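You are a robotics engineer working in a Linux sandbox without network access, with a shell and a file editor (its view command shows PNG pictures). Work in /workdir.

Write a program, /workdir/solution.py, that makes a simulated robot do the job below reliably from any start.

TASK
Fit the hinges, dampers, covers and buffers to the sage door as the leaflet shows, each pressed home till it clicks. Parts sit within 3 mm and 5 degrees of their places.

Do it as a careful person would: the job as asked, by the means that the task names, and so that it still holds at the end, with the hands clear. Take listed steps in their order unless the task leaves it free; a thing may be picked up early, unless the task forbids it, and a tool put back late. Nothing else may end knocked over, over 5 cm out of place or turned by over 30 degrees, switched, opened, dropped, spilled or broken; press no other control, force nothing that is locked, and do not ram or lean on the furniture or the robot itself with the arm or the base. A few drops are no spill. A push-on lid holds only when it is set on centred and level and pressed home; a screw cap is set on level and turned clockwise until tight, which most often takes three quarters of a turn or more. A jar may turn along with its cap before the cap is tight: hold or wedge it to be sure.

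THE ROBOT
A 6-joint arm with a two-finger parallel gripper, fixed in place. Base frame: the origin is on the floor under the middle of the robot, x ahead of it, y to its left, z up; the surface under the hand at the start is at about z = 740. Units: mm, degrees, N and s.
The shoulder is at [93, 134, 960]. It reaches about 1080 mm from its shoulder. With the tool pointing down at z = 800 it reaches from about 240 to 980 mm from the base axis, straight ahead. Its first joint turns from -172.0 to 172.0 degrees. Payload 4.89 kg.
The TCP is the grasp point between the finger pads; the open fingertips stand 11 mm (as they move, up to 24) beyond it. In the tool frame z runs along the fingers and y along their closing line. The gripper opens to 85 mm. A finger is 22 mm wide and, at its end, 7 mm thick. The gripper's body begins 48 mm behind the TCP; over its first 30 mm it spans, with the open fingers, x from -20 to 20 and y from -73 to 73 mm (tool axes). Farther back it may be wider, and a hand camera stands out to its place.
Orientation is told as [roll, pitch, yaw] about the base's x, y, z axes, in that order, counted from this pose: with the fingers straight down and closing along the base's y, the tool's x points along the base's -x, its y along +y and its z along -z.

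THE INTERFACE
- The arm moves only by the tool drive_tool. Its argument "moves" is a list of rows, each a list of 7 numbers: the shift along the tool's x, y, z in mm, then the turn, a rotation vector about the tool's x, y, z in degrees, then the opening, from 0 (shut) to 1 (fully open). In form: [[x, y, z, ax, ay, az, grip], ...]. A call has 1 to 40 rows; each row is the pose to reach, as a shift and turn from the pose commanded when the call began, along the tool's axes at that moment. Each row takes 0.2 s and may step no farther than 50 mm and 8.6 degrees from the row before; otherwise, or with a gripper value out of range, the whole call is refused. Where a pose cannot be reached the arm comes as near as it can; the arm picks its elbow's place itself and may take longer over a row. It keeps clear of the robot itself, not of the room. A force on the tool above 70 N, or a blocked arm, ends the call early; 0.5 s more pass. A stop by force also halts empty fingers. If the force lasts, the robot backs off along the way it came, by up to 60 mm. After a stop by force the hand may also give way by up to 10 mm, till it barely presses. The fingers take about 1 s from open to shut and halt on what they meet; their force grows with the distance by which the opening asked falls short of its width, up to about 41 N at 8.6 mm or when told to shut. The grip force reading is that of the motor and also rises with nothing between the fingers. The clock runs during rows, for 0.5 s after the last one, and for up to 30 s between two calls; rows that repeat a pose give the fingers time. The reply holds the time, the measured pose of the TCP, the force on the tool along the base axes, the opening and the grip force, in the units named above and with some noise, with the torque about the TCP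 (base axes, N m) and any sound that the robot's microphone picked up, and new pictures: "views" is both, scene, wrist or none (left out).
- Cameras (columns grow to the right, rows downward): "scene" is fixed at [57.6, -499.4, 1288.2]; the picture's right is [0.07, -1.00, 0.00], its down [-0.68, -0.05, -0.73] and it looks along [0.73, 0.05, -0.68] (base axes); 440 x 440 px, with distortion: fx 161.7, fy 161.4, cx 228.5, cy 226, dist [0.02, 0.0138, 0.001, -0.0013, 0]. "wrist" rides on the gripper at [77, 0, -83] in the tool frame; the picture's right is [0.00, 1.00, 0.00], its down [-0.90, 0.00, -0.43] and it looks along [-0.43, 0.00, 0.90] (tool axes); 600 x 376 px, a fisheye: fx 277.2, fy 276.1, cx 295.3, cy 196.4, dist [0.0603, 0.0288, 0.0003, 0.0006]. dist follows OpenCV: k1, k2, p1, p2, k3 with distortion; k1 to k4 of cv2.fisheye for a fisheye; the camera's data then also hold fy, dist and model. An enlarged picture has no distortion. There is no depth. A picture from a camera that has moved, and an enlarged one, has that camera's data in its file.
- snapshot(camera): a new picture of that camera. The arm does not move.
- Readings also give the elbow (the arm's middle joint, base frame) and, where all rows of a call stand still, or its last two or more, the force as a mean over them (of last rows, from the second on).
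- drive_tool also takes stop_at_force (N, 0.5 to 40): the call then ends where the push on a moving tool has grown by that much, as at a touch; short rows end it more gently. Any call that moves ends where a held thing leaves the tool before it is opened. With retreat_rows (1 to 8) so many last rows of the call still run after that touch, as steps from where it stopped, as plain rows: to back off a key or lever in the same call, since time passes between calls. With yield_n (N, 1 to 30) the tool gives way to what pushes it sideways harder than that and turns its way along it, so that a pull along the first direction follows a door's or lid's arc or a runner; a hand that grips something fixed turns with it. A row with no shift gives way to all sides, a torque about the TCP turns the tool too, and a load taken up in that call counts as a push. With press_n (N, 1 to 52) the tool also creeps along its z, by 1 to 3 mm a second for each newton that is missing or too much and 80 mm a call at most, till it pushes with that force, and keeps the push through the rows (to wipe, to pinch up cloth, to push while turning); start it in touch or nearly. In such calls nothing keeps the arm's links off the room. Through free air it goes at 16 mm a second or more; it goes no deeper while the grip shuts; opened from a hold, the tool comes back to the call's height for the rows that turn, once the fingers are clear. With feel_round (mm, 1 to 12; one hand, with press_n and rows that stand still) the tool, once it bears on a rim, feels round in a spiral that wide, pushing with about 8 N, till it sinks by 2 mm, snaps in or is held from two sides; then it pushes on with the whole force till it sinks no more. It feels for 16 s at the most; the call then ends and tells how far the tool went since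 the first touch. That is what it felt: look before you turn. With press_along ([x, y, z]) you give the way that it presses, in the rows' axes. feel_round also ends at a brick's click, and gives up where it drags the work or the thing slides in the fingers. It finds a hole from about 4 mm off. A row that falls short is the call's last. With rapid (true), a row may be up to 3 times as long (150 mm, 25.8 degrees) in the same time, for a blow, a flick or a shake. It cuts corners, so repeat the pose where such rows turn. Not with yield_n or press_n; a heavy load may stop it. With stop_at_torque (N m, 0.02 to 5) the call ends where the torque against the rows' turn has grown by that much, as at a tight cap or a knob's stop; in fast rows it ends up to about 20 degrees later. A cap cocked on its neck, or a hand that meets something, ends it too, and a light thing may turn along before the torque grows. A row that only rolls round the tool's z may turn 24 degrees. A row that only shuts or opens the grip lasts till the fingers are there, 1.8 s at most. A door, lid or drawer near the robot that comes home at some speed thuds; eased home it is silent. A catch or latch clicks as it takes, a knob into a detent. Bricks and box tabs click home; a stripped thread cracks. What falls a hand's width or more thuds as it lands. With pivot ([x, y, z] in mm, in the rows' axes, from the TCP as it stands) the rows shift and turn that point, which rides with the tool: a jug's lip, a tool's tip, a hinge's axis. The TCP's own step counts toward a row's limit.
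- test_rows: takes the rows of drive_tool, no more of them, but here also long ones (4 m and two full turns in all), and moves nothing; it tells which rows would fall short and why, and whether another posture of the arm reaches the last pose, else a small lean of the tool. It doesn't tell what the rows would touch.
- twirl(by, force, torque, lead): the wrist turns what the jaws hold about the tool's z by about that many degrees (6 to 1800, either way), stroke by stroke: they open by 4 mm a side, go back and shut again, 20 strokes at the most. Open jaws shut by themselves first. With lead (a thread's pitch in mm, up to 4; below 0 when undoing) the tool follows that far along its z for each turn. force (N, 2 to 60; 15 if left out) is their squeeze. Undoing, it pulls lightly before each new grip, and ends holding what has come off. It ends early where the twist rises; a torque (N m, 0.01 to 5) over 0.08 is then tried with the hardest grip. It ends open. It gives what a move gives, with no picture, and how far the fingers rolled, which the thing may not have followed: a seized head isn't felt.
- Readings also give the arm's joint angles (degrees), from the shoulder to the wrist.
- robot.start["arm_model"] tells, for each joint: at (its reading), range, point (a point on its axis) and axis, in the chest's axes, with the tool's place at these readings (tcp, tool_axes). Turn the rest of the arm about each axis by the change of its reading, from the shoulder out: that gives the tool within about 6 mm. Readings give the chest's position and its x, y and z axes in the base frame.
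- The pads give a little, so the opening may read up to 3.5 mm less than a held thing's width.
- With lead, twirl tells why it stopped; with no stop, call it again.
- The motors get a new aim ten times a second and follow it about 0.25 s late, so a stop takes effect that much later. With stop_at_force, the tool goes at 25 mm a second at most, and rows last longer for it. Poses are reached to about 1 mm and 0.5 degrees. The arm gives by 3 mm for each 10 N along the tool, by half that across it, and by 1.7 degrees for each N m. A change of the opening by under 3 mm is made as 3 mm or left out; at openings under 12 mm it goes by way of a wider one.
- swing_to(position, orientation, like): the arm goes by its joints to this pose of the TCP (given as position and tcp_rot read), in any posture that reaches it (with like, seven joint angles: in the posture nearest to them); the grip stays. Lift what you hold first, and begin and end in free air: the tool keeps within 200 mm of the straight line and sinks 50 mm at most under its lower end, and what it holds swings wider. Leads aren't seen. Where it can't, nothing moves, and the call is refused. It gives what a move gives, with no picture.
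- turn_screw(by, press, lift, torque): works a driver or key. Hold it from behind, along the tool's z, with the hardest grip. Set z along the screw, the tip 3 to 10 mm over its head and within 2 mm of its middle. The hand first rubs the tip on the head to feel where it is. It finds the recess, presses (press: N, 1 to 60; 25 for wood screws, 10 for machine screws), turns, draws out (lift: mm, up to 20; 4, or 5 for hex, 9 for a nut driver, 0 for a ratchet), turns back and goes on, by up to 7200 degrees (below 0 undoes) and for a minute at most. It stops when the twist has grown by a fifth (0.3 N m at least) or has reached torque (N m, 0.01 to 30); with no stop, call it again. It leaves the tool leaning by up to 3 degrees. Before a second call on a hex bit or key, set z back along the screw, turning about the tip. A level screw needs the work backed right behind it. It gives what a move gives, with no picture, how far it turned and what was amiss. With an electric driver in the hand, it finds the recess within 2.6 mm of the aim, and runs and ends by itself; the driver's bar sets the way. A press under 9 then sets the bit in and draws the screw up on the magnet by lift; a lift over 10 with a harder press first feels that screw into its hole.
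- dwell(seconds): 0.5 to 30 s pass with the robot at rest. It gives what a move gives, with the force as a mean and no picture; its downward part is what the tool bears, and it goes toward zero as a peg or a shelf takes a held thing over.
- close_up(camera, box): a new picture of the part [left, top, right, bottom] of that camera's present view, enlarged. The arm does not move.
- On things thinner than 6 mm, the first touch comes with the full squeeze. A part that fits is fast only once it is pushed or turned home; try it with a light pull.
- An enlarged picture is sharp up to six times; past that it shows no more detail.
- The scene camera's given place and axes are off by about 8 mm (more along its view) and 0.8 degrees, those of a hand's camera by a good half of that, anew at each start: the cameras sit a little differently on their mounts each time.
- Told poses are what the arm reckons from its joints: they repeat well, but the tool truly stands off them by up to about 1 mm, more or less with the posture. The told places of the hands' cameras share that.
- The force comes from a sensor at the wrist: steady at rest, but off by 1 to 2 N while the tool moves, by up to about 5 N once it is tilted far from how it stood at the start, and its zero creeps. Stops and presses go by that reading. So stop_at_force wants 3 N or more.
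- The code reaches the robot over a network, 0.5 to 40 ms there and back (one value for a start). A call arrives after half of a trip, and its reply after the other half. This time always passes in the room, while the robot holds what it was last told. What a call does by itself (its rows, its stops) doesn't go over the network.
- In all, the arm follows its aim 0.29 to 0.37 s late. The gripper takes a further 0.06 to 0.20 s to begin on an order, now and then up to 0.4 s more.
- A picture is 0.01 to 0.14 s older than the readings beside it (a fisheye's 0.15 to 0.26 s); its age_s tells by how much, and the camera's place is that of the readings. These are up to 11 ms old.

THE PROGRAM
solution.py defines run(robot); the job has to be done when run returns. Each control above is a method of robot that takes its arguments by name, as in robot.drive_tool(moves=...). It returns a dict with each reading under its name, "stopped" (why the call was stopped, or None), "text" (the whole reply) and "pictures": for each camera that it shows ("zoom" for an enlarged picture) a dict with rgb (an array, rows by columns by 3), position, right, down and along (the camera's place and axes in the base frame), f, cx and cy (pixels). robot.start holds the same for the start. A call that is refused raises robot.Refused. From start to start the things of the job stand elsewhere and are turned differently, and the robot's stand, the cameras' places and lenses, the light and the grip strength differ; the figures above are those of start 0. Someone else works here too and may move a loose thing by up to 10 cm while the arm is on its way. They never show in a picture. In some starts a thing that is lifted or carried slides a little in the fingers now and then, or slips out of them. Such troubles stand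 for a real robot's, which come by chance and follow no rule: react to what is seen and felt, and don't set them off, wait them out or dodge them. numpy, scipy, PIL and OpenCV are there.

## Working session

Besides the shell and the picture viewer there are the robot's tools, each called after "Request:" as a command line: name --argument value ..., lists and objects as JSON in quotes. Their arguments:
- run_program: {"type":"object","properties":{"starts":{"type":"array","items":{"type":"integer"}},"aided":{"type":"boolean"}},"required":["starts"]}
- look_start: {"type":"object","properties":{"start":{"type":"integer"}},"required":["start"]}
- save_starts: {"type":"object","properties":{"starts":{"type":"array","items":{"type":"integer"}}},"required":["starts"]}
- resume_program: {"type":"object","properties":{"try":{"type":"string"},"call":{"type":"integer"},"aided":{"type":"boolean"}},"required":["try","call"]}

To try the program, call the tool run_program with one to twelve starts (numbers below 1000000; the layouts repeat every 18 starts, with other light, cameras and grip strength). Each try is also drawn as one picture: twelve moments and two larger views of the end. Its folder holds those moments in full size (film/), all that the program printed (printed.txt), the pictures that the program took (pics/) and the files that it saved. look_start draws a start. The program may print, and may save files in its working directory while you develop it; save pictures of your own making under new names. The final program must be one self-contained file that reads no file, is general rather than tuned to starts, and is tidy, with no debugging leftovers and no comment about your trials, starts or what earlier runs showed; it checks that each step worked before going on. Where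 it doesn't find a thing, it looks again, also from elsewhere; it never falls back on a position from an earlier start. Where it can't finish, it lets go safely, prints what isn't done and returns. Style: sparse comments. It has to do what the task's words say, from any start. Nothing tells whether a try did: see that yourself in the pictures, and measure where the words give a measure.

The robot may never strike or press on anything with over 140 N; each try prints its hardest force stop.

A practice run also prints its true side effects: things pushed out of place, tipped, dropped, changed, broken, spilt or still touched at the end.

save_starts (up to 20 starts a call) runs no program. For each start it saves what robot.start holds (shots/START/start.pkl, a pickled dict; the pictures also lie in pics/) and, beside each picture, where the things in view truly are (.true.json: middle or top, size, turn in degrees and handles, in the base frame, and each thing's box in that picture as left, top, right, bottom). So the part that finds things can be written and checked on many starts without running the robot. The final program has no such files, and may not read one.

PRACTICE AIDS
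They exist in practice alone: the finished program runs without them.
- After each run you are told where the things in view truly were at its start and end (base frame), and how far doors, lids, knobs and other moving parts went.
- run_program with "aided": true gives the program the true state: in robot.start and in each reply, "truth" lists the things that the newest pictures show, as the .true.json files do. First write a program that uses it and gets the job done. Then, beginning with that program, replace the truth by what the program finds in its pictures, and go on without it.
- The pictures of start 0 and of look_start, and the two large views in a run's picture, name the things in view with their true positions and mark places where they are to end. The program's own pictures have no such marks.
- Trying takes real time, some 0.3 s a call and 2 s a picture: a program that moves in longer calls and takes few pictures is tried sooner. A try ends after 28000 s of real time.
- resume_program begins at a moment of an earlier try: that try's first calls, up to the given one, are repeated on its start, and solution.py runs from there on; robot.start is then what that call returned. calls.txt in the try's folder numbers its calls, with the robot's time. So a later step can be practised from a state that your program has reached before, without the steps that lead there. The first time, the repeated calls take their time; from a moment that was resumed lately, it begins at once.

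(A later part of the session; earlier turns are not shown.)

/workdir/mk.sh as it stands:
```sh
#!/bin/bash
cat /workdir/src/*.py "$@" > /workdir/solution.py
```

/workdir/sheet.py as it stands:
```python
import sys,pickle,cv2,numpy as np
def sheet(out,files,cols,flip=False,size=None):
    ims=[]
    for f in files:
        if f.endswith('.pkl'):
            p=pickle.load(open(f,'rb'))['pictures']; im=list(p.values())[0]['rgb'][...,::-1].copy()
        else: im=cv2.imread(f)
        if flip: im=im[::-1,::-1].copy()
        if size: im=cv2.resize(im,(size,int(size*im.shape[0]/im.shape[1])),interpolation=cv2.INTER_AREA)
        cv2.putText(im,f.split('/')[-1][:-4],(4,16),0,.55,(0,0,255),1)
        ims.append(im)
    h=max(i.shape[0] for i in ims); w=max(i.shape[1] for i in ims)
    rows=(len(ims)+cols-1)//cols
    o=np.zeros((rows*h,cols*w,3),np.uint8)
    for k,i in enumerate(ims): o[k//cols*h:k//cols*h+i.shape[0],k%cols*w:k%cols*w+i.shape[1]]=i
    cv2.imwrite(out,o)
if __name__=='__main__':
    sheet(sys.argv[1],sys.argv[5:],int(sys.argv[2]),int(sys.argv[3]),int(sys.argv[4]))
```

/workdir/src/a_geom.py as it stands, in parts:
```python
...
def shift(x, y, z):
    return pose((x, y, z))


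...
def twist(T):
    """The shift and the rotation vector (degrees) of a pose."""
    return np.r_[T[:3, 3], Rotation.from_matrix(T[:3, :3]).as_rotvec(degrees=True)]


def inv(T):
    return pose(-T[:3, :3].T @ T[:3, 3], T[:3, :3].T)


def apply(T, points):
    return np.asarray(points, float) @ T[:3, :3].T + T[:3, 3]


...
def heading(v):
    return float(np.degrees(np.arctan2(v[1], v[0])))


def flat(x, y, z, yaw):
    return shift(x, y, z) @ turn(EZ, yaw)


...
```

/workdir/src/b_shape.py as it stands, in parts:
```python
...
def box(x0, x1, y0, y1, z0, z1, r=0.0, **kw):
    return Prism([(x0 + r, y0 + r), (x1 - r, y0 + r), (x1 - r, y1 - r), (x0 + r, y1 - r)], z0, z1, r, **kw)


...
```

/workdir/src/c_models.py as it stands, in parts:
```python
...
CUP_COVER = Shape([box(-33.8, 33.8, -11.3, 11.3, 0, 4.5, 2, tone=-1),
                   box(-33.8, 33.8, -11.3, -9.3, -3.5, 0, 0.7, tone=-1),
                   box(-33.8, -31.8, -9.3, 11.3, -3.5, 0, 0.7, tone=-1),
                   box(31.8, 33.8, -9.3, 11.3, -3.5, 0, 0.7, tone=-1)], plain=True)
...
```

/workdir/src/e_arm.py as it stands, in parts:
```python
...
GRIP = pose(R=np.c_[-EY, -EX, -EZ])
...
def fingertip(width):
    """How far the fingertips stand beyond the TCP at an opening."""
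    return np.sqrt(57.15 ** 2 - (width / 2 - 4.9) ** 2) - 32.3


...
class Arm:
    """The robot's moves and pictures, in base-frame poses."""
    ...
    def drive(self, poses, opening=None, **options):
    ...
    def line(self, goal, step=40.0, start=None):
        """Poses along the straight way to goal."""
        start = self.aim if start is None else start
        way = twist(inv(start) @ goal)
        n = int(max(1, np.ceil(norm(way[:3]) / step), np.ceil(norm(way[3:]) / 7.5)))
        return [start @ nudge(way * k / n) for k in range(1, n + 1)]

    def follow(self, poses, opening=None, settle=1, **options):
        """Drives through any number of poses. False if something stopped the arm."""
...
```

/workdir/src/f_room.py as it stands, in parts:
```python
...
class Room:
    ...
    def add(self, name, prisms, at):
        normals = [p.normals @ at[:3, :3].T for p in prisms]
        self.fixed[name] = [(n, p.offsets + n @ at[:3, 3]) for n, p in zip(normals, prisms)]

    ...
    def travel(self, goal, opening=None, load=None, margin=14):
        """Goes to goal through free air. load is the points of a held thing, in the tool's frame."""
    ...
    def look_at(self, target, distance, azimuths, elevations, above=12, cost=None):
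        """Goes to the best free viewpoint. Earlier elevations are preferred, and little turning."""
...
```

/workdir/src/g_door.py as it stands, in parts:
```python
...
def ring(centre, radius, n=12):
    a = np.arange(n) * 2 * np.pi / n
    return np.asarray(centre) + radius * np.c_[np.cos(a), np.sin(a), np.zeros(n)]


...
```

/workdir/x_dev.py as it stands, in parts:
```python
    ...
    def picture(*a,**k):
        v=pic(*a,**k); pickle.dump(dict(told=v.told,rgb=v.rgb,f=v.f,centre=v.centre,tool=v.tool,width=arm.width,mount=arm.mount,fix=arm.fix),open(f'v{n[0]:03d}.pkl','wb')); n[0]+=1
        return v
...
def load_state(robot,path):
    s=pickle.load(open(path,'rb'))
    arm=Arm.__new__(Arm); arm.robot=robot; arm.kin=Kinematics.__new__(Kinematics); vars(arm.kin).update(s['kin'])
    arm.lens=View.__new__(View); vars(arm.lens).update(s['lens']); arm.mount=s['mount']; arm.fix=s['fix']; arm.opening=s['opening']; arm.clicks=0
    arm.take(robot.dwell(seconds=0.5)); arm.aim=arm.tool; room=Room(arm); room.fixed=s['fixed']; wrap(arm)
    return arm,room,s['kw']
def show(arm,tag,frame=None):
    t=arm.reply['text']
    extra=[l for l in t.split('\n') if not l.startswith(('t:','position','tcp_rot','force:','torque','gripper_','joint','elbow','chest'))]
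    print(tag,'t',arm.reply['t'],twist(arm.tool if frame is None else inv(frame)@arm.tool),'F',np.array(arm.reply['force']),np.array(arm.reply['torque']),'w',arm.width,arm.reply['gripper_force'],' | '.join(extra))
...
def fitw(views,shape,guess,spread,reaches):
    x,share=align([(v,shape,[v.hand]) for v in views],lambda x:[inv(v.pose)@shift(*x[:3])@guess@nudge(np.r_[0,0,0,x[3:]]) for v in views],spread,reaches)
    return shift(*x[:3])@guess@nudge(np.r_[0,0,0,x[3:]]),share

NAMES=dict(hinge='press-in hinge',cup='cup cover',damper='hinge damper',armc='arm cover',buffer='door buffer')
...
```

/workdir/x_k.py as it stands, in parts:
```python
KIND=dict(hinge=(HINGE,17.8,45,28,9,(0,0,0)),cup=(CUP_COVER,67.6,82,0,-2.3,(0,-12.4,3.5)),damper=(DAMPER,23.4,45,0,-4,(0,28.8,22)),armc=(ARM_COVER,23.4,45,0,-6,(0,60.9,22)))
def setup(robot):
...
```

Request:
run_program --starts '[4]' --aided true

```text
start 4: the program ran to its end; ended at 152 s after 102 calls; force stops 0; side effects: none; picture: runs/012_start4/film.png
truly, at the start (base frame, mm): press-in hinge middle [822.0, 578.0, 756.0], turned -177.0 degrees; press-in hinge middle [516.0, 499.0, 753.0], turned 54.0 degrees; cup cover middle [681.0, -190.0, 744.0], turned -73.0 degrees; cup cover middle [612.0, -325.0, 744.0], turned 1.0 degrees; hinge damper middle [427.0, 4.0, 750.0], turned 111.0 degrees; hinge damper middle [841.0, -161.0, 750.0], turned 41.0 degrees; arm cover middle [506.0, 76.0, 745.0], turned 3.0 degrees; arm cover middle [754.0, -339.0, 745.0], turned 144.0 degrees; door buffer middle [761.0, 402.0, 746.0], turned 68.0 degrees; door buffer middle [493.0, 356.0, 746.0], turned -169.0 degrees; bored sage door middle [685.0, 150.0, 776.0], turned -90.0 degrees
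truly, at the end (base frame, mm): press-in hinge middle [822.0, 578.0, 756.0], turned -177.0 degrees; press-in hinge middle [802.0, 260.0, 793.0], turned -90.0 degrees; cup cover middle [761.0, 260.0, 791.0], turned -90.0 degrees; hinge damper middle [798.0, 260.0, 811.0], turned -90.0 degrees; hinge damper middle [841.0, -161.0, 750.0], turned 41.0 degrees; arm cover middle [834.0, 260.0, 806.0], turned 90.0 degrees; door buffer middle [761.0, 402.0, 746.0], turned 68.0 degrees; hinge leaflet middle [985.0, 248.0, 873.0], turned -91.0 degrees; bored sage door middle [685.0, 150.0, 776.0], turned -90.0 degrees; hinge rest middle [706.0, 540.0, 756.0], turned -109.0 degrees
-0.45  -0.68 -13.8    0.01  -0.07   0.23] F [ 0.2 -0.4 -0.1] [0.07 0.03 0.  ] w 23.7 33.5 
touch t 111.6 [-0.44 -0.41 -1.4   0.01 -0.07  0.23] F [ 0.8 -0.9  1.1] [0.16 0.07 0.02] w 23.7 34.2 stopped in row 9: the force on the tool changed by as much as was asked; the commanded pose now lies on the row's line, as far along as the tool got
press 7 t 113.4 [-0.74 -0.31 -1.3   0.01 -0.17  0.23] F [-0.3 -1.   6.4] [0.13 0.11 0.03] w 23.7 33.6 mean force: [-0.42, -1.05, 5.88]
press 10 t 115.2 [-0.84 -0.21 -1.2   0.01 -0.17  0.13] F [-1.9 -1.3 10. ] [0.13 0.12 0.01] w 23.7 33.9 mean force: [-1.63, -1.22, 9.52]
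press 14 t 117.1 [-0.84 -0.21 -1.1  -0.09 -0.17  0.13] F [-3.1 -1.7 13.8] [0.13 0.14 0.03] w 23.7 33.6 mean force: [-2.96, -1.52, 13.26]
press 18 t 118.9 [-0.84 -0.21 -1.   -0.09 -0.27  0.13] F [-4.6 -1.8 17.6] [0.11 0.14 0.03] w 23.7 34.2 mean force: [-4.34, -1.84, 16.96]
press 22 t 120.8 [-0.34 -0.41 -0.1   0.01 -0.07  0.13] F [-5.3 -1.9 21.7] [0.08 0.22 0.02] w 23.7 33.6 mean force: [-5.39, -1.62, 20.85] | heard: snap
seated [ 0.05  0.48  0.   -0.   -0.   -0.31] 0.9665999031811953
armc [ 505.29   75.52  747.26   -0.      0.   -176.74] 0.9583333333333334
[ 505.83   75.84  747.26   -0.      0.   -177.07] 0.9737731187556271
down t 130.7 [-0.02 -0.43  0.    0.    0.1  -0.37] F [ 0.3 -0.3  0.2] [0.05 0.02 0.01] w 44.8 0.1 
shut t 132.4 [-0.13 -0.24 -0.2  -0.    0.1   0.13] F [ 0.2 -0.3  0. ] [0.05 0.01 0.01] w 23.7 34.0 
in hand [ 0.27 -1.4  -0.    0.05 -0.01  0.35] 0.9767441860465116
over t 138.3 [ -0.43  -0.14 -13.61  -0.09  -0.05  -0.26] F [ 1.1 -0.4  0.5] [0.07 0.14 0.  ] w 23.7 33.9 
touch t 140.7 [-0.46 -0.45 -1.31 -0.09 -0.05 -0.26] F [-0.8 -0.6  1.3] [ 0.09 -0.11  0.02] w 23.7 33.8 stopped in row 9: the force on the tool changed by as much as was asked; the commanded pose now lies on the row's line, as far along as the tool got
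press 7 t 142.5 [-0.56 -0.35 -1.21 -0.09 -0.05 -0.26] F [-1.8 -1.   6.4] [ 0.09 -0.06  0.01] w 23.7 33.6 mean force: [-1.73, -0.73, 5.92]
press 10 t 144.3 [-0.56 -0.35 -1.11 -0.09 -0.15 -0.26] F [-3.2 -0.8 10. ] [ 0.04 -0.08  0.  ] w 23.7 33.5 mean force: [-2.88, -0.94, 9.64]
press 14 t 146.2 [-0.56 -0.35 -1.01 -0.09 -0.15 -0.26] F [-3.9 -1.2 13.6] [ 0.06 -0.04 -0.01] w 23.7 34.1 mean force: [-3.78, -1.14, 13.02]
press 18 t 148.0 [-0.46 -0.25  0.09 -0.09  0.05 -0.26] F [-5.2 -1.3 16.1] [-0.04  0.21  0.01] w 23.7 33.9 mean force: [-5.11, -1.37, 16.75] | heard: snap
seated [ 0.41  1.13  0.    0.   -0.   -0.1 ] 0.5864140481288944
```

```bash
cd /workdir && head -42 runs/012_start4/printed.txt | cut -c1-200 | sed 's/stopped in row.*/STOP/'; r=runs/012_start4; python3 sheet.py view/s3.png 3 0 500 $r/cup{1,2,3}.png $r/damper{1,2,3}.png $r/armc{1,2,3}.png
```

```text
felt 785.2604487197168
[684.65 149.95 785.26   0.     0.   -89.97] [-0.65  1.82 -6.94 -0.28 -0.23 -0.14] 0.9691447032136264
hinge [539.81 482.36 753.04 -15.69  -8.02  54.18] 0.8334121486905601
[539.96 481.12 753.81 -15.39  -7.85  54.03] 0.7742592259846492
down t 24.0 [ 0.05 -0.07  0.53  0.1   0.07 -0.16] F [ 0.8 -1.4  1. ] [0.21 0.16 0.04] w 45.2 0.1 
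shut t 25.6 [ 0.08 -0.07  0.43  0.1   0.07 -0.16] F [ 0.4 -1.7  1.4] [0.22 0.13 0.05] w 18.1 33.9 
in hand [ 0.52 -0.18  0.01  0.04 -0.44  0.33] 0.8103188406409857
bore [-0.09 -0.53 -0.01  0.11] 0.8636363636363636
touch t 35.5 [-0.52 -0.01 -0.3  -0.17  0.09  0.28] F [-0.5 -0.4  3.7] [0.04 0.01 0.02] w 18.1 34.0 
loose [-0.22  0.29  0.95  0.19  0.17 -0.35] 0.8447326661923144
touch t 42.6 [ 0.46 -0.26 -1.5   0.2  -0.   -0.05] F [ 0.1 -1.2  1.5] [ 0.19 -0.01  0.01] w 0.0 24.0 STOP
press 15 t 44.5 [ 0.36 -0.27 -1.1   0.2  -0.1  -0.15] F [-3.8 -2.2 15.3] [0.18 0.02 0.07] w 0.0 24.0 mean force: [-3.43, -1.95, 13.03]
press 20 t 46.3 [ 0.66 -0.36  0.1   0.2  -0.1  -0.05] F [-5.  -1.9 18.9] [0.11 0.06 0.03] w 0.0 24.0 mean force: [-5.09, -2.07, 18.43] | heard: snap
press 24 t 48.1 [ 0.56 -0.26  0.1   0.2  -0.2  -0.05] F [-6.7 -2.2 24.8] [0.09 0.09 0.03] w 0.0 23.5 mean force: [-6.34, -2.03, 23.71]
press 28 t 50.0 [ 0.56 -0.26  0.2   0.2  -0.2  -0.05] F [-7.5 -2.5 29. ] [0.09 0.16 0.01] w 0.0 23.8 mean force: [-7.44, -2.29, 27.67]
press 32 t 51.8 [ 0.46 -0.26  0.2   0.2  -0.2  -0.05] F [-8.8 -2.6 32.9] [0.08 0.16 0.  ] w 0.0 24.1 mean force: [-8.54, -2.55, 31.71]
press 40 t 53.7 [ 0.36 -0.27  0.3   0.2  -0.3  -0.05] F [-11.1  -3.1  40.5] [0.06 0.21 0.  ] w 0.0 24.3 mean force: [-10.6, -2.97, 39.07]
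seated [ 0.11  0.11 -0.54  0.34 -0.03 -0.04] 0.8572171648976631
seated [ 0.1  -0.06 -0.01 -0.    0.   -0.02] 0.851658733784165
cup [ 680.5  -189.6   742.76    0.      0.    -72.92] 0.9824561403508771
[ 680.5  -189.6   742.76    0.      0.    -72.92] 0.0
moved {'name': 'cup cover', 'centre': [755.0, -180.0, 744.0], 'size': [68.0, 23.0, 8.0], 'yaw': -66.0, 'tilt': 0, 'foot_top_z': [740.0, 748.0]}
cup [ 754.58 -180.68  743.     -0.      0.    -66.31] 1.0
[ 754.08 -180.93  743.     -0.      0.    -66.29] 1.0
down t 67.5 [-0.51 -0.63 -0.3  -0.1  -0.1  -0.09] F [ 0.5 -1.   0.6] [0.13 0.06 0.02] w 82.0 0.0 
shut t 69.1 [-0.45 -0.27 -0.8  -0.2  -0.   -0.09] F [ 0.3 -1.1  2.9] [0.19 0.05 0.  ] w 68.0 33.7 
in hand [ 0.11  0.23 -0.01 -0.2  -0.03  0.09] 0.991877851211262
over t 77.1 [ -0.98  -0.05 -13.83   0.13   0.2    0.02] F [ 0.4 -0.2  0.1] [0.04 0.04 0.01] w 68.0 33.4 
touch t 79.2 [-0.44  0.21 -2.13  0.13  0.2   0.02] F [ 0.  -0.5  1.6] [ 0.07 -0.01  0.01] w 68.0 33.6 STOP
press 7 t 81.1 [-0.64  0.21 -2.03  0.13  0.1   0.02] F [-1.2 -0.7  6.9] [0.1  0.04 0.01] w 68.0 33.5 mean force: [-1.2, -0.85, 6.1]
press 10 t 82.9 [-0.74  0.41 -1.93  0.13  0.1   0.02] F [-2.8 -0.9 11.1] [0.07 0.04 0.01] w 68.0 33.8 mean force: [-2.41, -1.02, 9.73]
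press 14 t 84.7 [-0.74  0.51 -1.93  0.13  0.1   0.02] F [-3.4 -1.3 13. ] [0.08 0.09 0.01] w 68.0 33.6 mean force: [-3.58, -1.28, 13.13]
press 18 t 86.6 [-0.84  0.51 -1.73  0.13  0.    0.02] F [-5.9 -1.9 19.1] [0.07 0.01 0.  ] w 68.0 34.1 mean force: [-5.1, -1.6, 17.43]
press 22 t 88.4 [-0.84  0.51 -1.73  0.13  0.    0.02] F [-6.2 -1.8 21. ] [ 0.05  0.08 -0.02] w 68.0 33.9 mean force: [-6.34, -1.77, 21.3]
seated [ 0.17  1.53  0.    0.   -0.    0.5 ] 0.6349394687540119
damper [422.41   2.14 747.06  -0.     0.   110.76] 0.9595959595959596
[423.18   2.88 747.06  -0.     0.   110.73] 0.9943509853382906
down t 99.3 [-0.59 -0.36 -0.1   0.3  -0.   -0.17] F [-0.2 -0.4  0. ] [ 0.04 -0.04  0.01] w 44.8 0.1 
shut t 100.9 [-0.59 -0.36 -0.1   0.3   0.    0.23] F [-0.8 -0.7  0.2] [ 0.11 -0.12  0.02] w 23.7 33.8 
in hand [ 0.51 -0.98 -0.01 -0.03 -0.01  0.06] 0.9264705882352942
over t 109.2 [ -0.45  -0.68 -13.8    0.01  -0.07   0.23] F [ 0.2 -0.4 -0.1] [0.07 0.03 0.  ] w 23.7 33.5 
touch t 111.6 [-0.44 -0.41 -1.4   0.01 -0.07  0.23] F [ 0.8 -0.9  1.1] [0.16 0.07 0.02] w 23.7 34.2 STOP
```

View /workdir/view/s3.png

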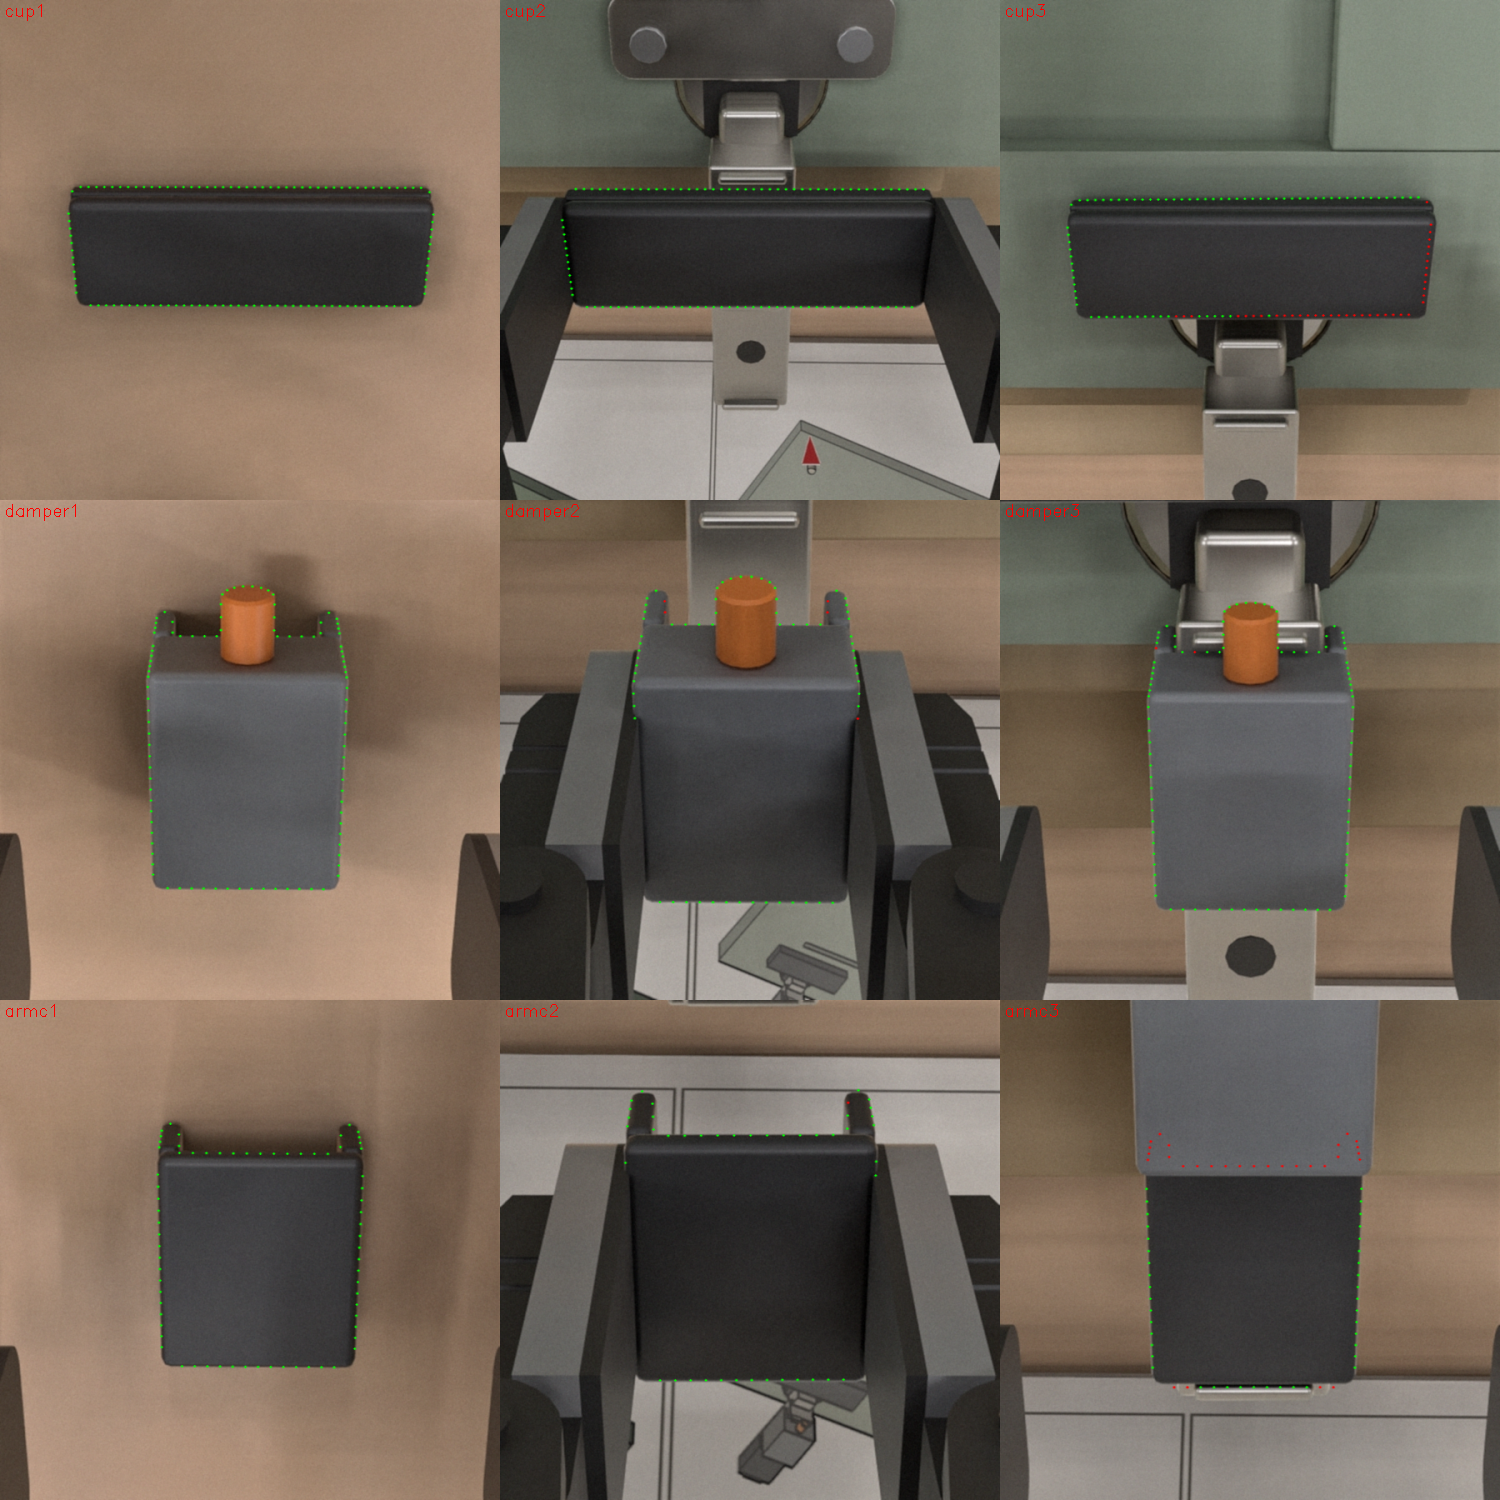

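```bash
cd /workdir && grep -E " (77\.1|109\.2|138\.3) s" runs/012_start4/calls.txt; cat > x3.py <<'E'
def probe(arm,goal,name,d):
    T=goal@shift(-d[1],-d[0],0)
    arm.follow(arm.line(T@shift(0,0,-{'cup':5,'damper':10,'armc':10}[name])))
    arm.follow(arm.line(T@shift(0,0,1),1.5),stop_at_force=4,settle=1)
    e0=twist(inv(goal)@arm.tool)
    arm.drive([arm.aim]*4,press_n=8)
    e=twist(inv(goal)@arm.tool)
    print(name,d,'x %.1f y %.1f z %.1f -> x %.1f y %.1f z %.1f'%(-e0[1],-e0[0],-e0[2],-e[1],-e[0],-e[2]),arm.force,arm.clicks)
    arm.follow(arm.line(arm.aim@shift(0,0,-5)),settle=0)
def run(robot):
    name='cup'
    arm,room,kw=load_state(robot,f'/workdir/runs/012_start4/{name}.state')
    goal=kw['goal']
    for y in (-3,-2,-1.5,-1,-.5,0,.5,1): probe(arm,goal,name,(0,y))
    for x in (-2,-1.5,-1,-.5,.5,1,1.5,2): probe(arm,goal,name,(x,-1))
    probe(arm,goal,name,(0,-1))
    arm.follow(arm.line(goal@shift(1,0,1),1.5),stop_at_force=4,settle=1)
    for n in (10,14,18,22,26):
        arm.drive([arm.aim]*6,press_n=n); show(arm,f'press {n}',goal)
    shape=CUP_COVER; seat=kw['hinge']@shift(0,-12.4,3.5)
    arm.follow([arm.aim],80); arm.follow(arm.line(arm.aim@shift(0,0,-30)))
    v=arm.picture(apply(seat,shape.corners),20)
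    H2,share=fitw([v],shape,seat,[2,2,.05,.05,.05,4],[3,2,1.5,1,.7]); print('seated',twist(inv(seat)@H2),share)
E
./mk.sh x_dev.py x_k.py x3.py
```

```text
55 77.1 s drive_tool
75 109.2 s drive_tool
94 138.3 s drive_tool
```

Request:
resume_program --try "012_start4" --call 55 --aided true

```text
start 4: the program ran to its end; ended at 174 s after 78 calls; force stops 0; side effects: none; picture: runs/013_start4/film.png
truly, at the start (base frame, mm): press-in hinge middle [822.0, 578.0, 756.0], turned -177.0 degrees; press-in hinge middle [516.0, 499.0, 753.0], turned 54.0 degrees; cup cover middle [681.0, -190.0, 744.0], turned -73.0 degrees; cup cover middle [612.0, -325.0, 744.0], turned 1.0 degrees; hinge damper middle [427.0, 4.0, 750.0], turned 111.0 degrees; hinge damper middle [841.0, -161.0, 750.0], turned 41.0 degrees; arm cover middle [506.0, 76.0, 745.0], turned 3.0 degrees; arm cover middle [754.0, -339.0, 745.0], turned 144.0 degrees; door buffer middle [761.0, 402.0, 746.0], turned 68.0 degrees; door buffer middle [493.0, 356.0, 746.0], turned -169.0 degrees; bored sage door middle [685.0, 150.0, 776.0], turned -90.0 degrees
truly, at the end (base frame, mm): press-in hinge middle [822.0, 578.0, 756.0], turned -177.0 degrees; press-in hinge middle [801.0, 260.0, 793.0], turned -90.0 degrees; cup cover middle [760.0, 260.0, 790.0], turned -90.0 degrees; hinge damper middle [427.0, 4.0, 750.0], turned 111.0 degrees; hinge damper middle [841.0, -161.0, 750.0], turned 41.0 degrees; arm cover middle [506.0, 76.0, 745.0], turned 3.0 degrees; arm cover middle [754.0, -339.0, 745.0], turned 144.0 degrees; door buffer middle [761.0, 402.0, 746.0], turned 68.0 degrees; bored sage door middle [685.0, 150.0, 776.0], turned -90.0 degrees; hinge leaflet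 middle [985.0, 248.0, 873.0], turned -91.0 degrees; hinge rest middle [706.0, 540.0, 756.0], turned -109.0 degrees
cup (0, -3) x -0.2 y -3.5 z 1.9 -> x -0.2 y -3.1 z 1.7 [-0.87 -1.07  6.74] 0
cup (0, -2) x 0.2 y -1.8 z 2.0 -> x 0.1 y -1.4 z 1.8 [-2.06 -1.49  7.22] 0
cup (0, -1.5) x -0.3 y -1.7 z 2.0 -> x -0.4 y -1.3 z 1.8 [-1.39 -0.99  7.33] 0
cup (0, -1) x -0.2 y -1.4 z 1.9 -> x -0.3 y -1.0 z 1.7 [-1.69 -0.63  7.05] 0
cup (0, -0.5) x -0.0 y -0.7 z 2.0 -> x -0.0 y -0.6 z 1.9 [-1.84 -0.39  6.47] 0
cup (0, 0) x 0.5 y 0.2 z 1.9 -> x 0.5 y 0.4 z 1.6 [-1.69 -0.18  7.01] 0
cup (0, 0.5) x 0.6 y 0.2 z 2.2 -> x 0.5 y 0.4 z 1.9 [-1.05 -0.64  6.24] 0
cup (0, 1) x 0.6 y 0.6 z 3.6 -> x 0.1 y 0.6 z 1.6 [-1.72 -1.35  6.51] 0
cup (-2, -1) x -1.9 y -0.6 z 2.6 -> x -2.0 y -0.5 z 2.2 [-1.2   0.47  6.91] 0
cup (-1.5, -1) x -1.5 y -1.2 z 2.0 -> x -1.5 y -0.8 z 1.8 [-1.45 -0.56  7.36] 0
cup (-1, -1) x -1.3 y -0.9 z 2.0 -> x -1.3 y -0.6 z 1.8 [-1.44  0.09  6.89] 0
cup (-0.5, -1) x -0.2 y -0.6 z 2.0 -> x -0.3 y -0.4 z 1.9 [-1.13 -0.41  7.02] 0
cup (0.5, -1) x 0.8 y -1.1 z 1.8 -> x 0.7 y -0.8 z 1.7 [-1.52 -0.67  6.34] 0
cup (1, -1) x 0.8 y -1.2 z 2.0 -> x 0.8 y -0.9 z 1.8 [-1.4   0.49  6.78] 0
cup (1.5, -1) x 1.0 y -0.9 z 3.5 -> x 0.8 y -0.8 z 1.6 [-1.02  1.49  6.78] 0
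cup (2, -1) x 2.3 y -1.4 z 4.2 -> x 1.1 y -0.9 z 2.0 [-0.94  3.89  7.04] 0
cup (0, -1) x 0.4 y -1.5 z 2.0 -> x 0.3 y -1.1 z 1.9 [-1.68 -0.75  7.42] 0
press 10 t 163.4 [ 0.26 -0.29 -1.54 -0.07 -0.1   0.12] F [-1.9 -0.4 10.4] [-0.07  0.16  0.01] w 68.0 33.7 mean force: [-1.98, -0.48, 9.37]
press 14 t 165.2 [ 0.36 -0.09 -1.44 -0.07 -0.2   0.12] F [-1.8 -1.7 13.6] [-0.02  0.07 -0.01] w 68.0 33.5 mean force: [-1.6, -1.56, 12.86]
press 18 t 167.1 [ 0.87 -0.39 -0.64 -0.07 -0.1   0.12] F [-5.7 -1.3 18.8] [-0.09  0.26 -0.02] w 68.0 33.9 mean force: [-2.77, -0.55, 17.23] | heard: snap
press 22 t 168.9 [ 0.87 -0.39 -0.54 -0.07 -0.1   0.12] F [-5.9 -1.  21.9] [-0.13  0.26  0.  ] w 68.0 34.0 mean force: [-5.55, -0.98, 21.38]
press 26 t 170.7 [ 0.87 -0.39 -0.44 -0.07 -0.2   0.12] F [-7.3 -1.4 25.5] [-0.1   0.21 -0.03] w 68.0 33.5 mean force: [-7.03, -1.35, 25.21]
seated [ 0.38 -0.36 -0.   -0.    0.    0.07] 0.9673323102428445
```

```bash
cd /workdir && python3 - <<'E'
s=open('x3.py').read()
s=s[:s.index('def run')]+'''def run(robot):
    name='damper' if robot.start['t']<120 else 'armc'
    arm,room,kw=load_state(robot,f'/workdir/runs/012_start4/{name}.state')
    goal=kw['goal']
    for y in (-2.5,-2,-1.3,-.6,0,.6,1.3,2,2.5): probe(arm,goal,name,(0,y))
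    for x in (-2.5,-1.8,-1,1,1.8,2.5): probe(arm,goal,name,(x,0))
    probe(arm,goal,name,(0,0))
    arm.follow(arm.line(goal@shift(0,0,1),1.5),stop_at_force=4,settle=1)
    for n in (10,14,18,22,26):
        arm.drive([arm.aim]*6,press_n=n); show(arm,f'press {n}',goal)
    shape=KIND[name][0]; seat=kw['hinge']@shift(*KIND[name][5])
    arm.follow([arm.aim],45); arm.follow(arm.line(arm.aim@shift(0,0,-30)))
    if name=='armc':
        door=kw['door']
        for w in (0,12,18,24,45,58,68,76,85):
            spot=door@shift(0,80,fingertip(w))@GRIP
            room.travel(spot@shift(0,0,-12),w)
            arm.follow(arm.line(spot@shift(0,0,8),2),stop_at_force=4); z=arm.tool[2,3]
            arm.drive([arm.aim]*4,press_n=8)
            print(w,arm.width,round(z-door[2,3],2),round(arm.tool[2,3]-door[2,3],2),round(fingertip(arm.width),2))
            arm.follow(arm.line(arm.aim@shift(0,0,-20)))
'''
open('x3.py','w').write(s)
E
./mk.sh x_dev.py x_k.py x3.py
```

```text
(no output)
```

Request:
resume_program --try "012_start4" --call 75 --aided true

```text
start 4: the program ran to its end; ended at 208 s after 73 calls; force stops 0; side effects: none; picture: runs/014_start4/film.png
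truly, at the start (base frame, mm): press-in hinge middle [822.0, 578.0, 756.0], turned -177.0 degrees; press-in hinge middle [516.0, 499.0, 753.0], turned 54.0 degrees; cup cover middle [681.0, -190.0, 744.0], turned -73.0 degrees; cup cover middle [612.0, -325.0, 744.0], turned 1.0 degrees; hinge damper middle [427.0, 4.0, 750.0], turned 111.0 degrees; hinge damper middle [841.0, -161.0, 750.0], turned 41.0 degrees; arm cover middle [506.0, 76.0, 745.0], turned 3.0 degrees; arm cover middle [754.0, -339.0, 745.0], turned 144.0 degrees; door buffer middle [761.0, 402.0, 746.0], turned 68.0 degrees; door buffer middle [493.0, 356.0, 746.0], turned -169.0 degrees; bored sage door middle [685.0, 150.0, 776.0], turned -90.0 degrees
truly, at the end (base frame, mm): press-in hinge middle [822.0, 578.0, 756.0], turned -177.0 degrees; press-in hinge middle [802.0, 259.0, 793.0], turned -90.0 degrees; cup cover middle [761.0, 260.0, 791.0], turned -90.0 degrees; hinge damper middle [798.0, 259.0, 811.0], turned -90.0 degrees; hinge damper middle [841.0, -161.0, 750.0], turned 41.0 degrees; arm cover middle [506.0, 76.0, 745.0], turned 3.0 degrees; door buffer middle [761.0, 402.0, 746.0], turned 68.0 degrees; bored sage door middle [685.0, 150.0, 776.0], turned -90.0 degrees; hinge leaflet middle [985.0, 248.0, 873.0], turned -91.0 degrees; hinge rest middle [706.0, 540.0, 756.0], turned -109.0 degrees
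damper (0, -2.5) x -0.3 y -2.6 z 6.0 -> x -0.4 y -2.5 z 2.6 [-0.54 -1.36  4.04] 0
damper (0, -2) x 0.0 y -1.5 z 1.2 -> x 0.0 y -1.2 z 1.0 [-1.64 -1.07  6.99] 0
damper (0, -1.3) x 0.0 y -1.2 z 1.5 -> x 0.0 y -0.8 z 1.3 [-1.46 -1.03  7.09] 0
damper (0, -0.6) x -0.1 y -0.8 z 1.4 -> x -0.1 y -0.5 z 1.2 [-1.26 -0.71  7.11] 0
damper (0, 0) x 0.4 y 0.1 z 5.1 -> x 0.3 y 0.4 z 1.1 [-1.43 -0.62  6.15] 0
damper (0, 0.6) x -0.1 y 0.7 z 5.7 -> x 0.1 y 0.4 z 1.3 [-1.35 -0.87  3.77] 0
damper (0, 1.3) x 0.0 y 1.7 z 5.2 -> x 0.1 y 0.7 z 1.7 [-3.23 -1.02  5.35] 0
damper (0, 2) x 0.2 y 1.0 z 2.5 -> x 0.2 y 1.0 z 1.8 [-6.13 -1.53  7.38] 0
damper (0, 2.5) x 0.0 y 3.4 z 2.5 -> x 0.0 y 3.3 z 2.5 [-1.67 -0.71  6.41] 0
damper (-2.5, 0) x -1.7 y -0.2 z 6.9 -> x -1.2 y 0.1 z 6.0 [-0.77 -3.18  5.9 ] 0
damper (-1.8, 0) x -1.7 y -0.2 z 6.6 -> x -1.2 y 0.0 z 5.9 [-1.47 -1.81  7.01] 0
damper (-1, 0) x -0.8 y 0.1 z 5.5 -> x -1.1 y 0.3 z 1.1 [-1.15 -0.96  5.43] 0
damper (1, 0) x 0.5 y -0.5 z 6.3 -> x 0.4 y -0.5 z 1.2 [0.08 1.57 3.06] 0
damper (1.8, 0) x 0.9 y 0.0 z 5.2 -> x 1.0 y 0.2 z 1.1 [-0.58  2.22  4.19] 0
damper (2.5, 0) x 2.5 y 0.2 z 7.1 -> x 2.0 y 0.5 z 6.1 [0.91 1.5  5.45] 0
damper (0, 0) x 0.6 y -0.2 z 1.3 -> x 0.6 y 0.0 z 1.1 [-1.71 -1.32  6.62] 0
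press 10 t 197.3 [-0.44 -0.51 -1.1   0.01 -0.07  0.13] F [-2.  -1.5  9.8] [0.14 0.03 0.02] w 23.7 34.3 mean force: [-2.05, -1.47, 8.91]
press 14 t 199.2 [-0.54 -0.51 -1.    0.01 -0.07  0.03] F [-4.2 -1.7 15.4] [0.11 0.09 0.02] w 23.7 33.7 mean force: [-3.78, -1.88, 13.59]
press 18 t 201.0 [-0.24 -0.61 -0.2   0.11 -0.07  0.03] F [-5.5 -2.1 16.6] [0.08 0.09 0.01] w 23.7 34.0 mean force: [-5.14, -2.17, 16.82] | heard: snap
press 22 t 202.9 [-0.24 -0.61 -0.1   0.11 -0.17  0.03] F [-6.1 -1.9 21.3] [0.05 0.14 0.01] w 23.7 33.8 mean force: [-6.14, -2.0, 20.84]
press 26 t 204.7 [-0.24 -0.61 -0.1   0.11 -0.07  0.03] F [-7.7 -2.4 27. ] [0.05 0.2  0.  ] w 23.7 34.0 mean force: [-7.27, -2.24, 25.41]
```

Request:
resume_program --try "012_start4" --call 94 --aided true

```text
start 4: the program crashed; ended at 239 s after 74 calls; force stops 1, the hardest at 70 N; side effects: none; picture: runs/015_start4/film.png
truly, at the start (base frame, mm): press-in hinge middle [822.0, 578.0, 756.0], turned -177.0 degrees; press-in hinge middle [516.0, 499.0, 753.0], turned 54.0 degrees; cup cover middle [681.0, -190.0, 744.0], turned -73.0 degrees; cup cover middle [612.0, -325.0, 744.0], turned 1.0 degrees; hinge damper middle [427.0, 4.0, 750.0], turned 111.0 degrees; hinge damper middle [841.0, -161.0, 750.0], turned 41.0 degrees; arm cover middle [506.0, 76.0, 745.0], turned 3.0 degrees; arm cover middle [754.0, -339.0, 745.0], turned 144.0 degrees; door buffer middle [761.0, 402.0, 746.0], turned 68.0 degrees; door buffer middle [493.0, 356.0, 746.0], turned -169.0 degrees; bored sage door middle [685.0, 150.0, 776.0], turned -90.0 degrees
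truly, at the end (base frame, mm): press-in hinge middle [822.0, 578.0, 756.0], turned -177.0 degrees; press-in hinge middle [800.0, 260.0, 793.0], turned -90.0 degrees; cup cover middle [759.0, 260.0, 791.0], turned -91.0 degrees; hinge damper middle [796.0, 260.0, 811.0], turned -90.0 degrees; hinge damper middle [841.0, -161.0, 750.0], turned 41.0 degrees; arm cover middle [832.0, 260.0, 806.0], turned 90.0 degrees; door buffer middle [761.0, 402.0, 746.0], turned 68.0 degrees; hinge leaflet middle [985.0, 248.0, 873.0], turned -91.0 degrees; bored sage door middle [684.0, 150.0, 776.0], turned -90.0 degrees; hinge rest middle [706.0, 540.0, 756.0], turned -109.0 degrees
armc (0, -2.5) x -0.0 y -2.9 z 5.6 -> x -0.0 y -2.8 z 2.3 [-1.05 -1.14  5.33] 0
armc (0, -2) x 0.1 y -1.6 z 1.4 -> x -0.0 y -1.3 z 1.2 [-1.36 -0.74  6.88] 0
armc (0, -1.3) x 0.2 y -1.7 z 1.0 -> x 0.2 y -1.4 z 0.8 [-0.89 -0.59  6.58] 0
armc (0, -0.6) x 0.5 y -0.7 z 1.1 -> x 0.5 y -0.5 z 0.9 [-1.72 -0.94  6.65] 0
armc (0, 0) x 0.4 y -0.2 z 1.2 -> x 0.3 y -0.1 z 1.0 [-1.76 -1.48  6.95] 0
armc (0, 0.6) x 0.1 y 1.2 z 5.6 -> x -0.5 y 0.4 z 1.1 [-0.72 -1.13  5.83] 0
armc (0, 1.3) x 0.0 y 0.9 z 2.7 -> x 0.0 y 1.1 z 1.6 [-5.04 -0.15  6.97] 0
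armc (0, 2) x -0.3 y 2.2 z 2.4 -> x -0.3 y 2.3 z 2.3 [-2.47 -0.8   6.72] 0
armc (0, 2.5) x 0.2 y 2.1 z 5.4 -> x 0.1 y 2.3 z 2.2 [-1.72 -0.77  5.84] 0
armc (-2.5, 0) x -2.2 y 1.0 z 7.2 -> x -1.3 y 1.2 z 6.3 [ 0.23 -2.27  6.26] 0
armc (-1.8, 0) x -1.2 y 0.6 z 5.8 -> x -1.2 y 0.5 z 5.6 [ 0.48 -2.15  6.76] 0
armc (-1, 0) x -0.7 y 0.4 z 5.5 -> x -0.6 y 0.4 z 0.9 [-1.11 -0.82  4.07] 0
armc (1, 0) x -0.1 y 0.1 z 5.9 -> x 0.1 y 0.2 z 5.8 [-0.98  1.29  6.5 ] 0
armc (1.8, 0) x 1.4 y 1.0 z 6.9 -> x 1.4 y 0.9 z 6.4 [-0.2   1.57  6.32] 0
armc (2.5, 0) x 1.6 y 0.1 z 6.8 -> x 1.5 y 0.1 z 6.4 [0.85 1.58 6.37] 0
armc (0, 0) x 0.1 y 0.3 z 1.0 -> x 0.1 y 0.5 z 0.8 [-1.55 -0.38  6.6 ] 0
press 10 t 226.8 [-0.36 -0.15 -0.81  0.11 -0.25  0.14] F [-2.6 -0.6  9.6] [ 0.04 -0.09  0.03] w 23.7 33.7 mean force: [-1.91, -0.41, 8.75]
press 14 t 228.6 [-0.46 -0.15 -0.61  0.11 -0.35  0.14] F [-3.4 -0.7 13.5] [0.02 0.01 0.03] w 23.7 33.9 mean force: [-3.26, -0.72, 13.17]
press 18 t 230.5 [-0.16  0.05  0.19  0.11 -0.25  0.14] F [-3.9 -1.3 17. ] [0.09 0.07 0.02] w 23.7 33.0 mean force: [-3.73, -1.42, 16.69] | heard: snap
press 22 t 232.3 [-0.16  0.05  0.29  0.11 -0.35  0.14] F [-5.5 -1.4 23. ] [0.03 0.17 0.03] w 23.7 34.1 mean force: [-5.28, -1.45, 21.37]
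press 26 t 234.2 [-0.16  0.05  0.39  0.31 -0.35  0.04] F [-6.  -1.3 24.6] [-0.04  0.18  0.08] w 23.7 33.5 mean force: [-6.31, -1.53, 25.07]
Traceback (most recent call last):
  File "solution.py", line 852, in run
    room.travel(spot@shift(0,0,-12),w)
    ~~~~~~~~~~~^^^^^^^^^^^^^^^^^^^^^^^
  File "solution.py", line 621, in travel
    raise Trouble("the arm was stopped on its way")
<run_path>.Trouble: the arm was stopped on its way
```

```bash
cd /workdir
cat > x4.py <<'E'
import json
def run(robot):
    arm,room,door=setup(robot)
    seen={}
    def note():
        t=arm.last['truth']; t=t['things'] if isinstance(t,dict) else t
        for o in t: seen[(o['name'],round(o['centre'][0]/30),round(o['centre'][1]/30))]=o
        return t
    log=[]
    def pic(tag,*a):
        v=arm.picture(*a); log.append((tag,note())); return v
    for X,Y in ((430,130),(430,-150),(0,-230),(-430,-150),(-430,130)):
        c=apply(door,[X,Y,-46])
        room.look_at(c,400,[heading(c)+d for d in (0,-25,25)],[70,60,50,45],10,cost=lambda a:abs(a-heading(c)))
        pic('survey',ring(c,240))
    room.look_at(apply(door,[0,200,0]),450,[heading(door[:3,1])],[55,45],8)
    pic('leaflet',ring(apply(door,[0,250,50]),330))
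    room.add('rest',[box(-110,110,-110,110,0,45,gap=99)],flat(*[o for o in seen.values() if o['name']=='hinge rest'][0]['centre'][:2],740,0))
    parts=sorted([o for o in seen.values() if o['name'] in NAMES.values()],key=lambda o:heading(o['centre']))
    for o in parts[::-1]:
        c=np.array(o['centre'])
        try:
            room.look_at(c,230,[heading(c)+d for d in (0,-30,30,-60,60)],[62,52,45],cost=lambda a:abs(a-heading(c)))
            pic('close '+o['name'],ring(c,80))
            if o['name']=='cup cover':
                room.look_at(c,170,[o['yaw']+s+d for s in (-90,90) for d in (0,-20,20,-40,40)],[42,50],cost=lambda a:abs((a-o['yaw'])%180-90)*2)
                pic('side',ring(c,42))
        except Trouble as e: print(o['name'],c,e)
    pickle.dump(dict(door=door,fix=arm.fix,log=log,seen=list(seen.values())),open('door.pkl','wb'))
E
./mk.sh x_dev.py x_k.py x4.py
```

```text
(no output)
```

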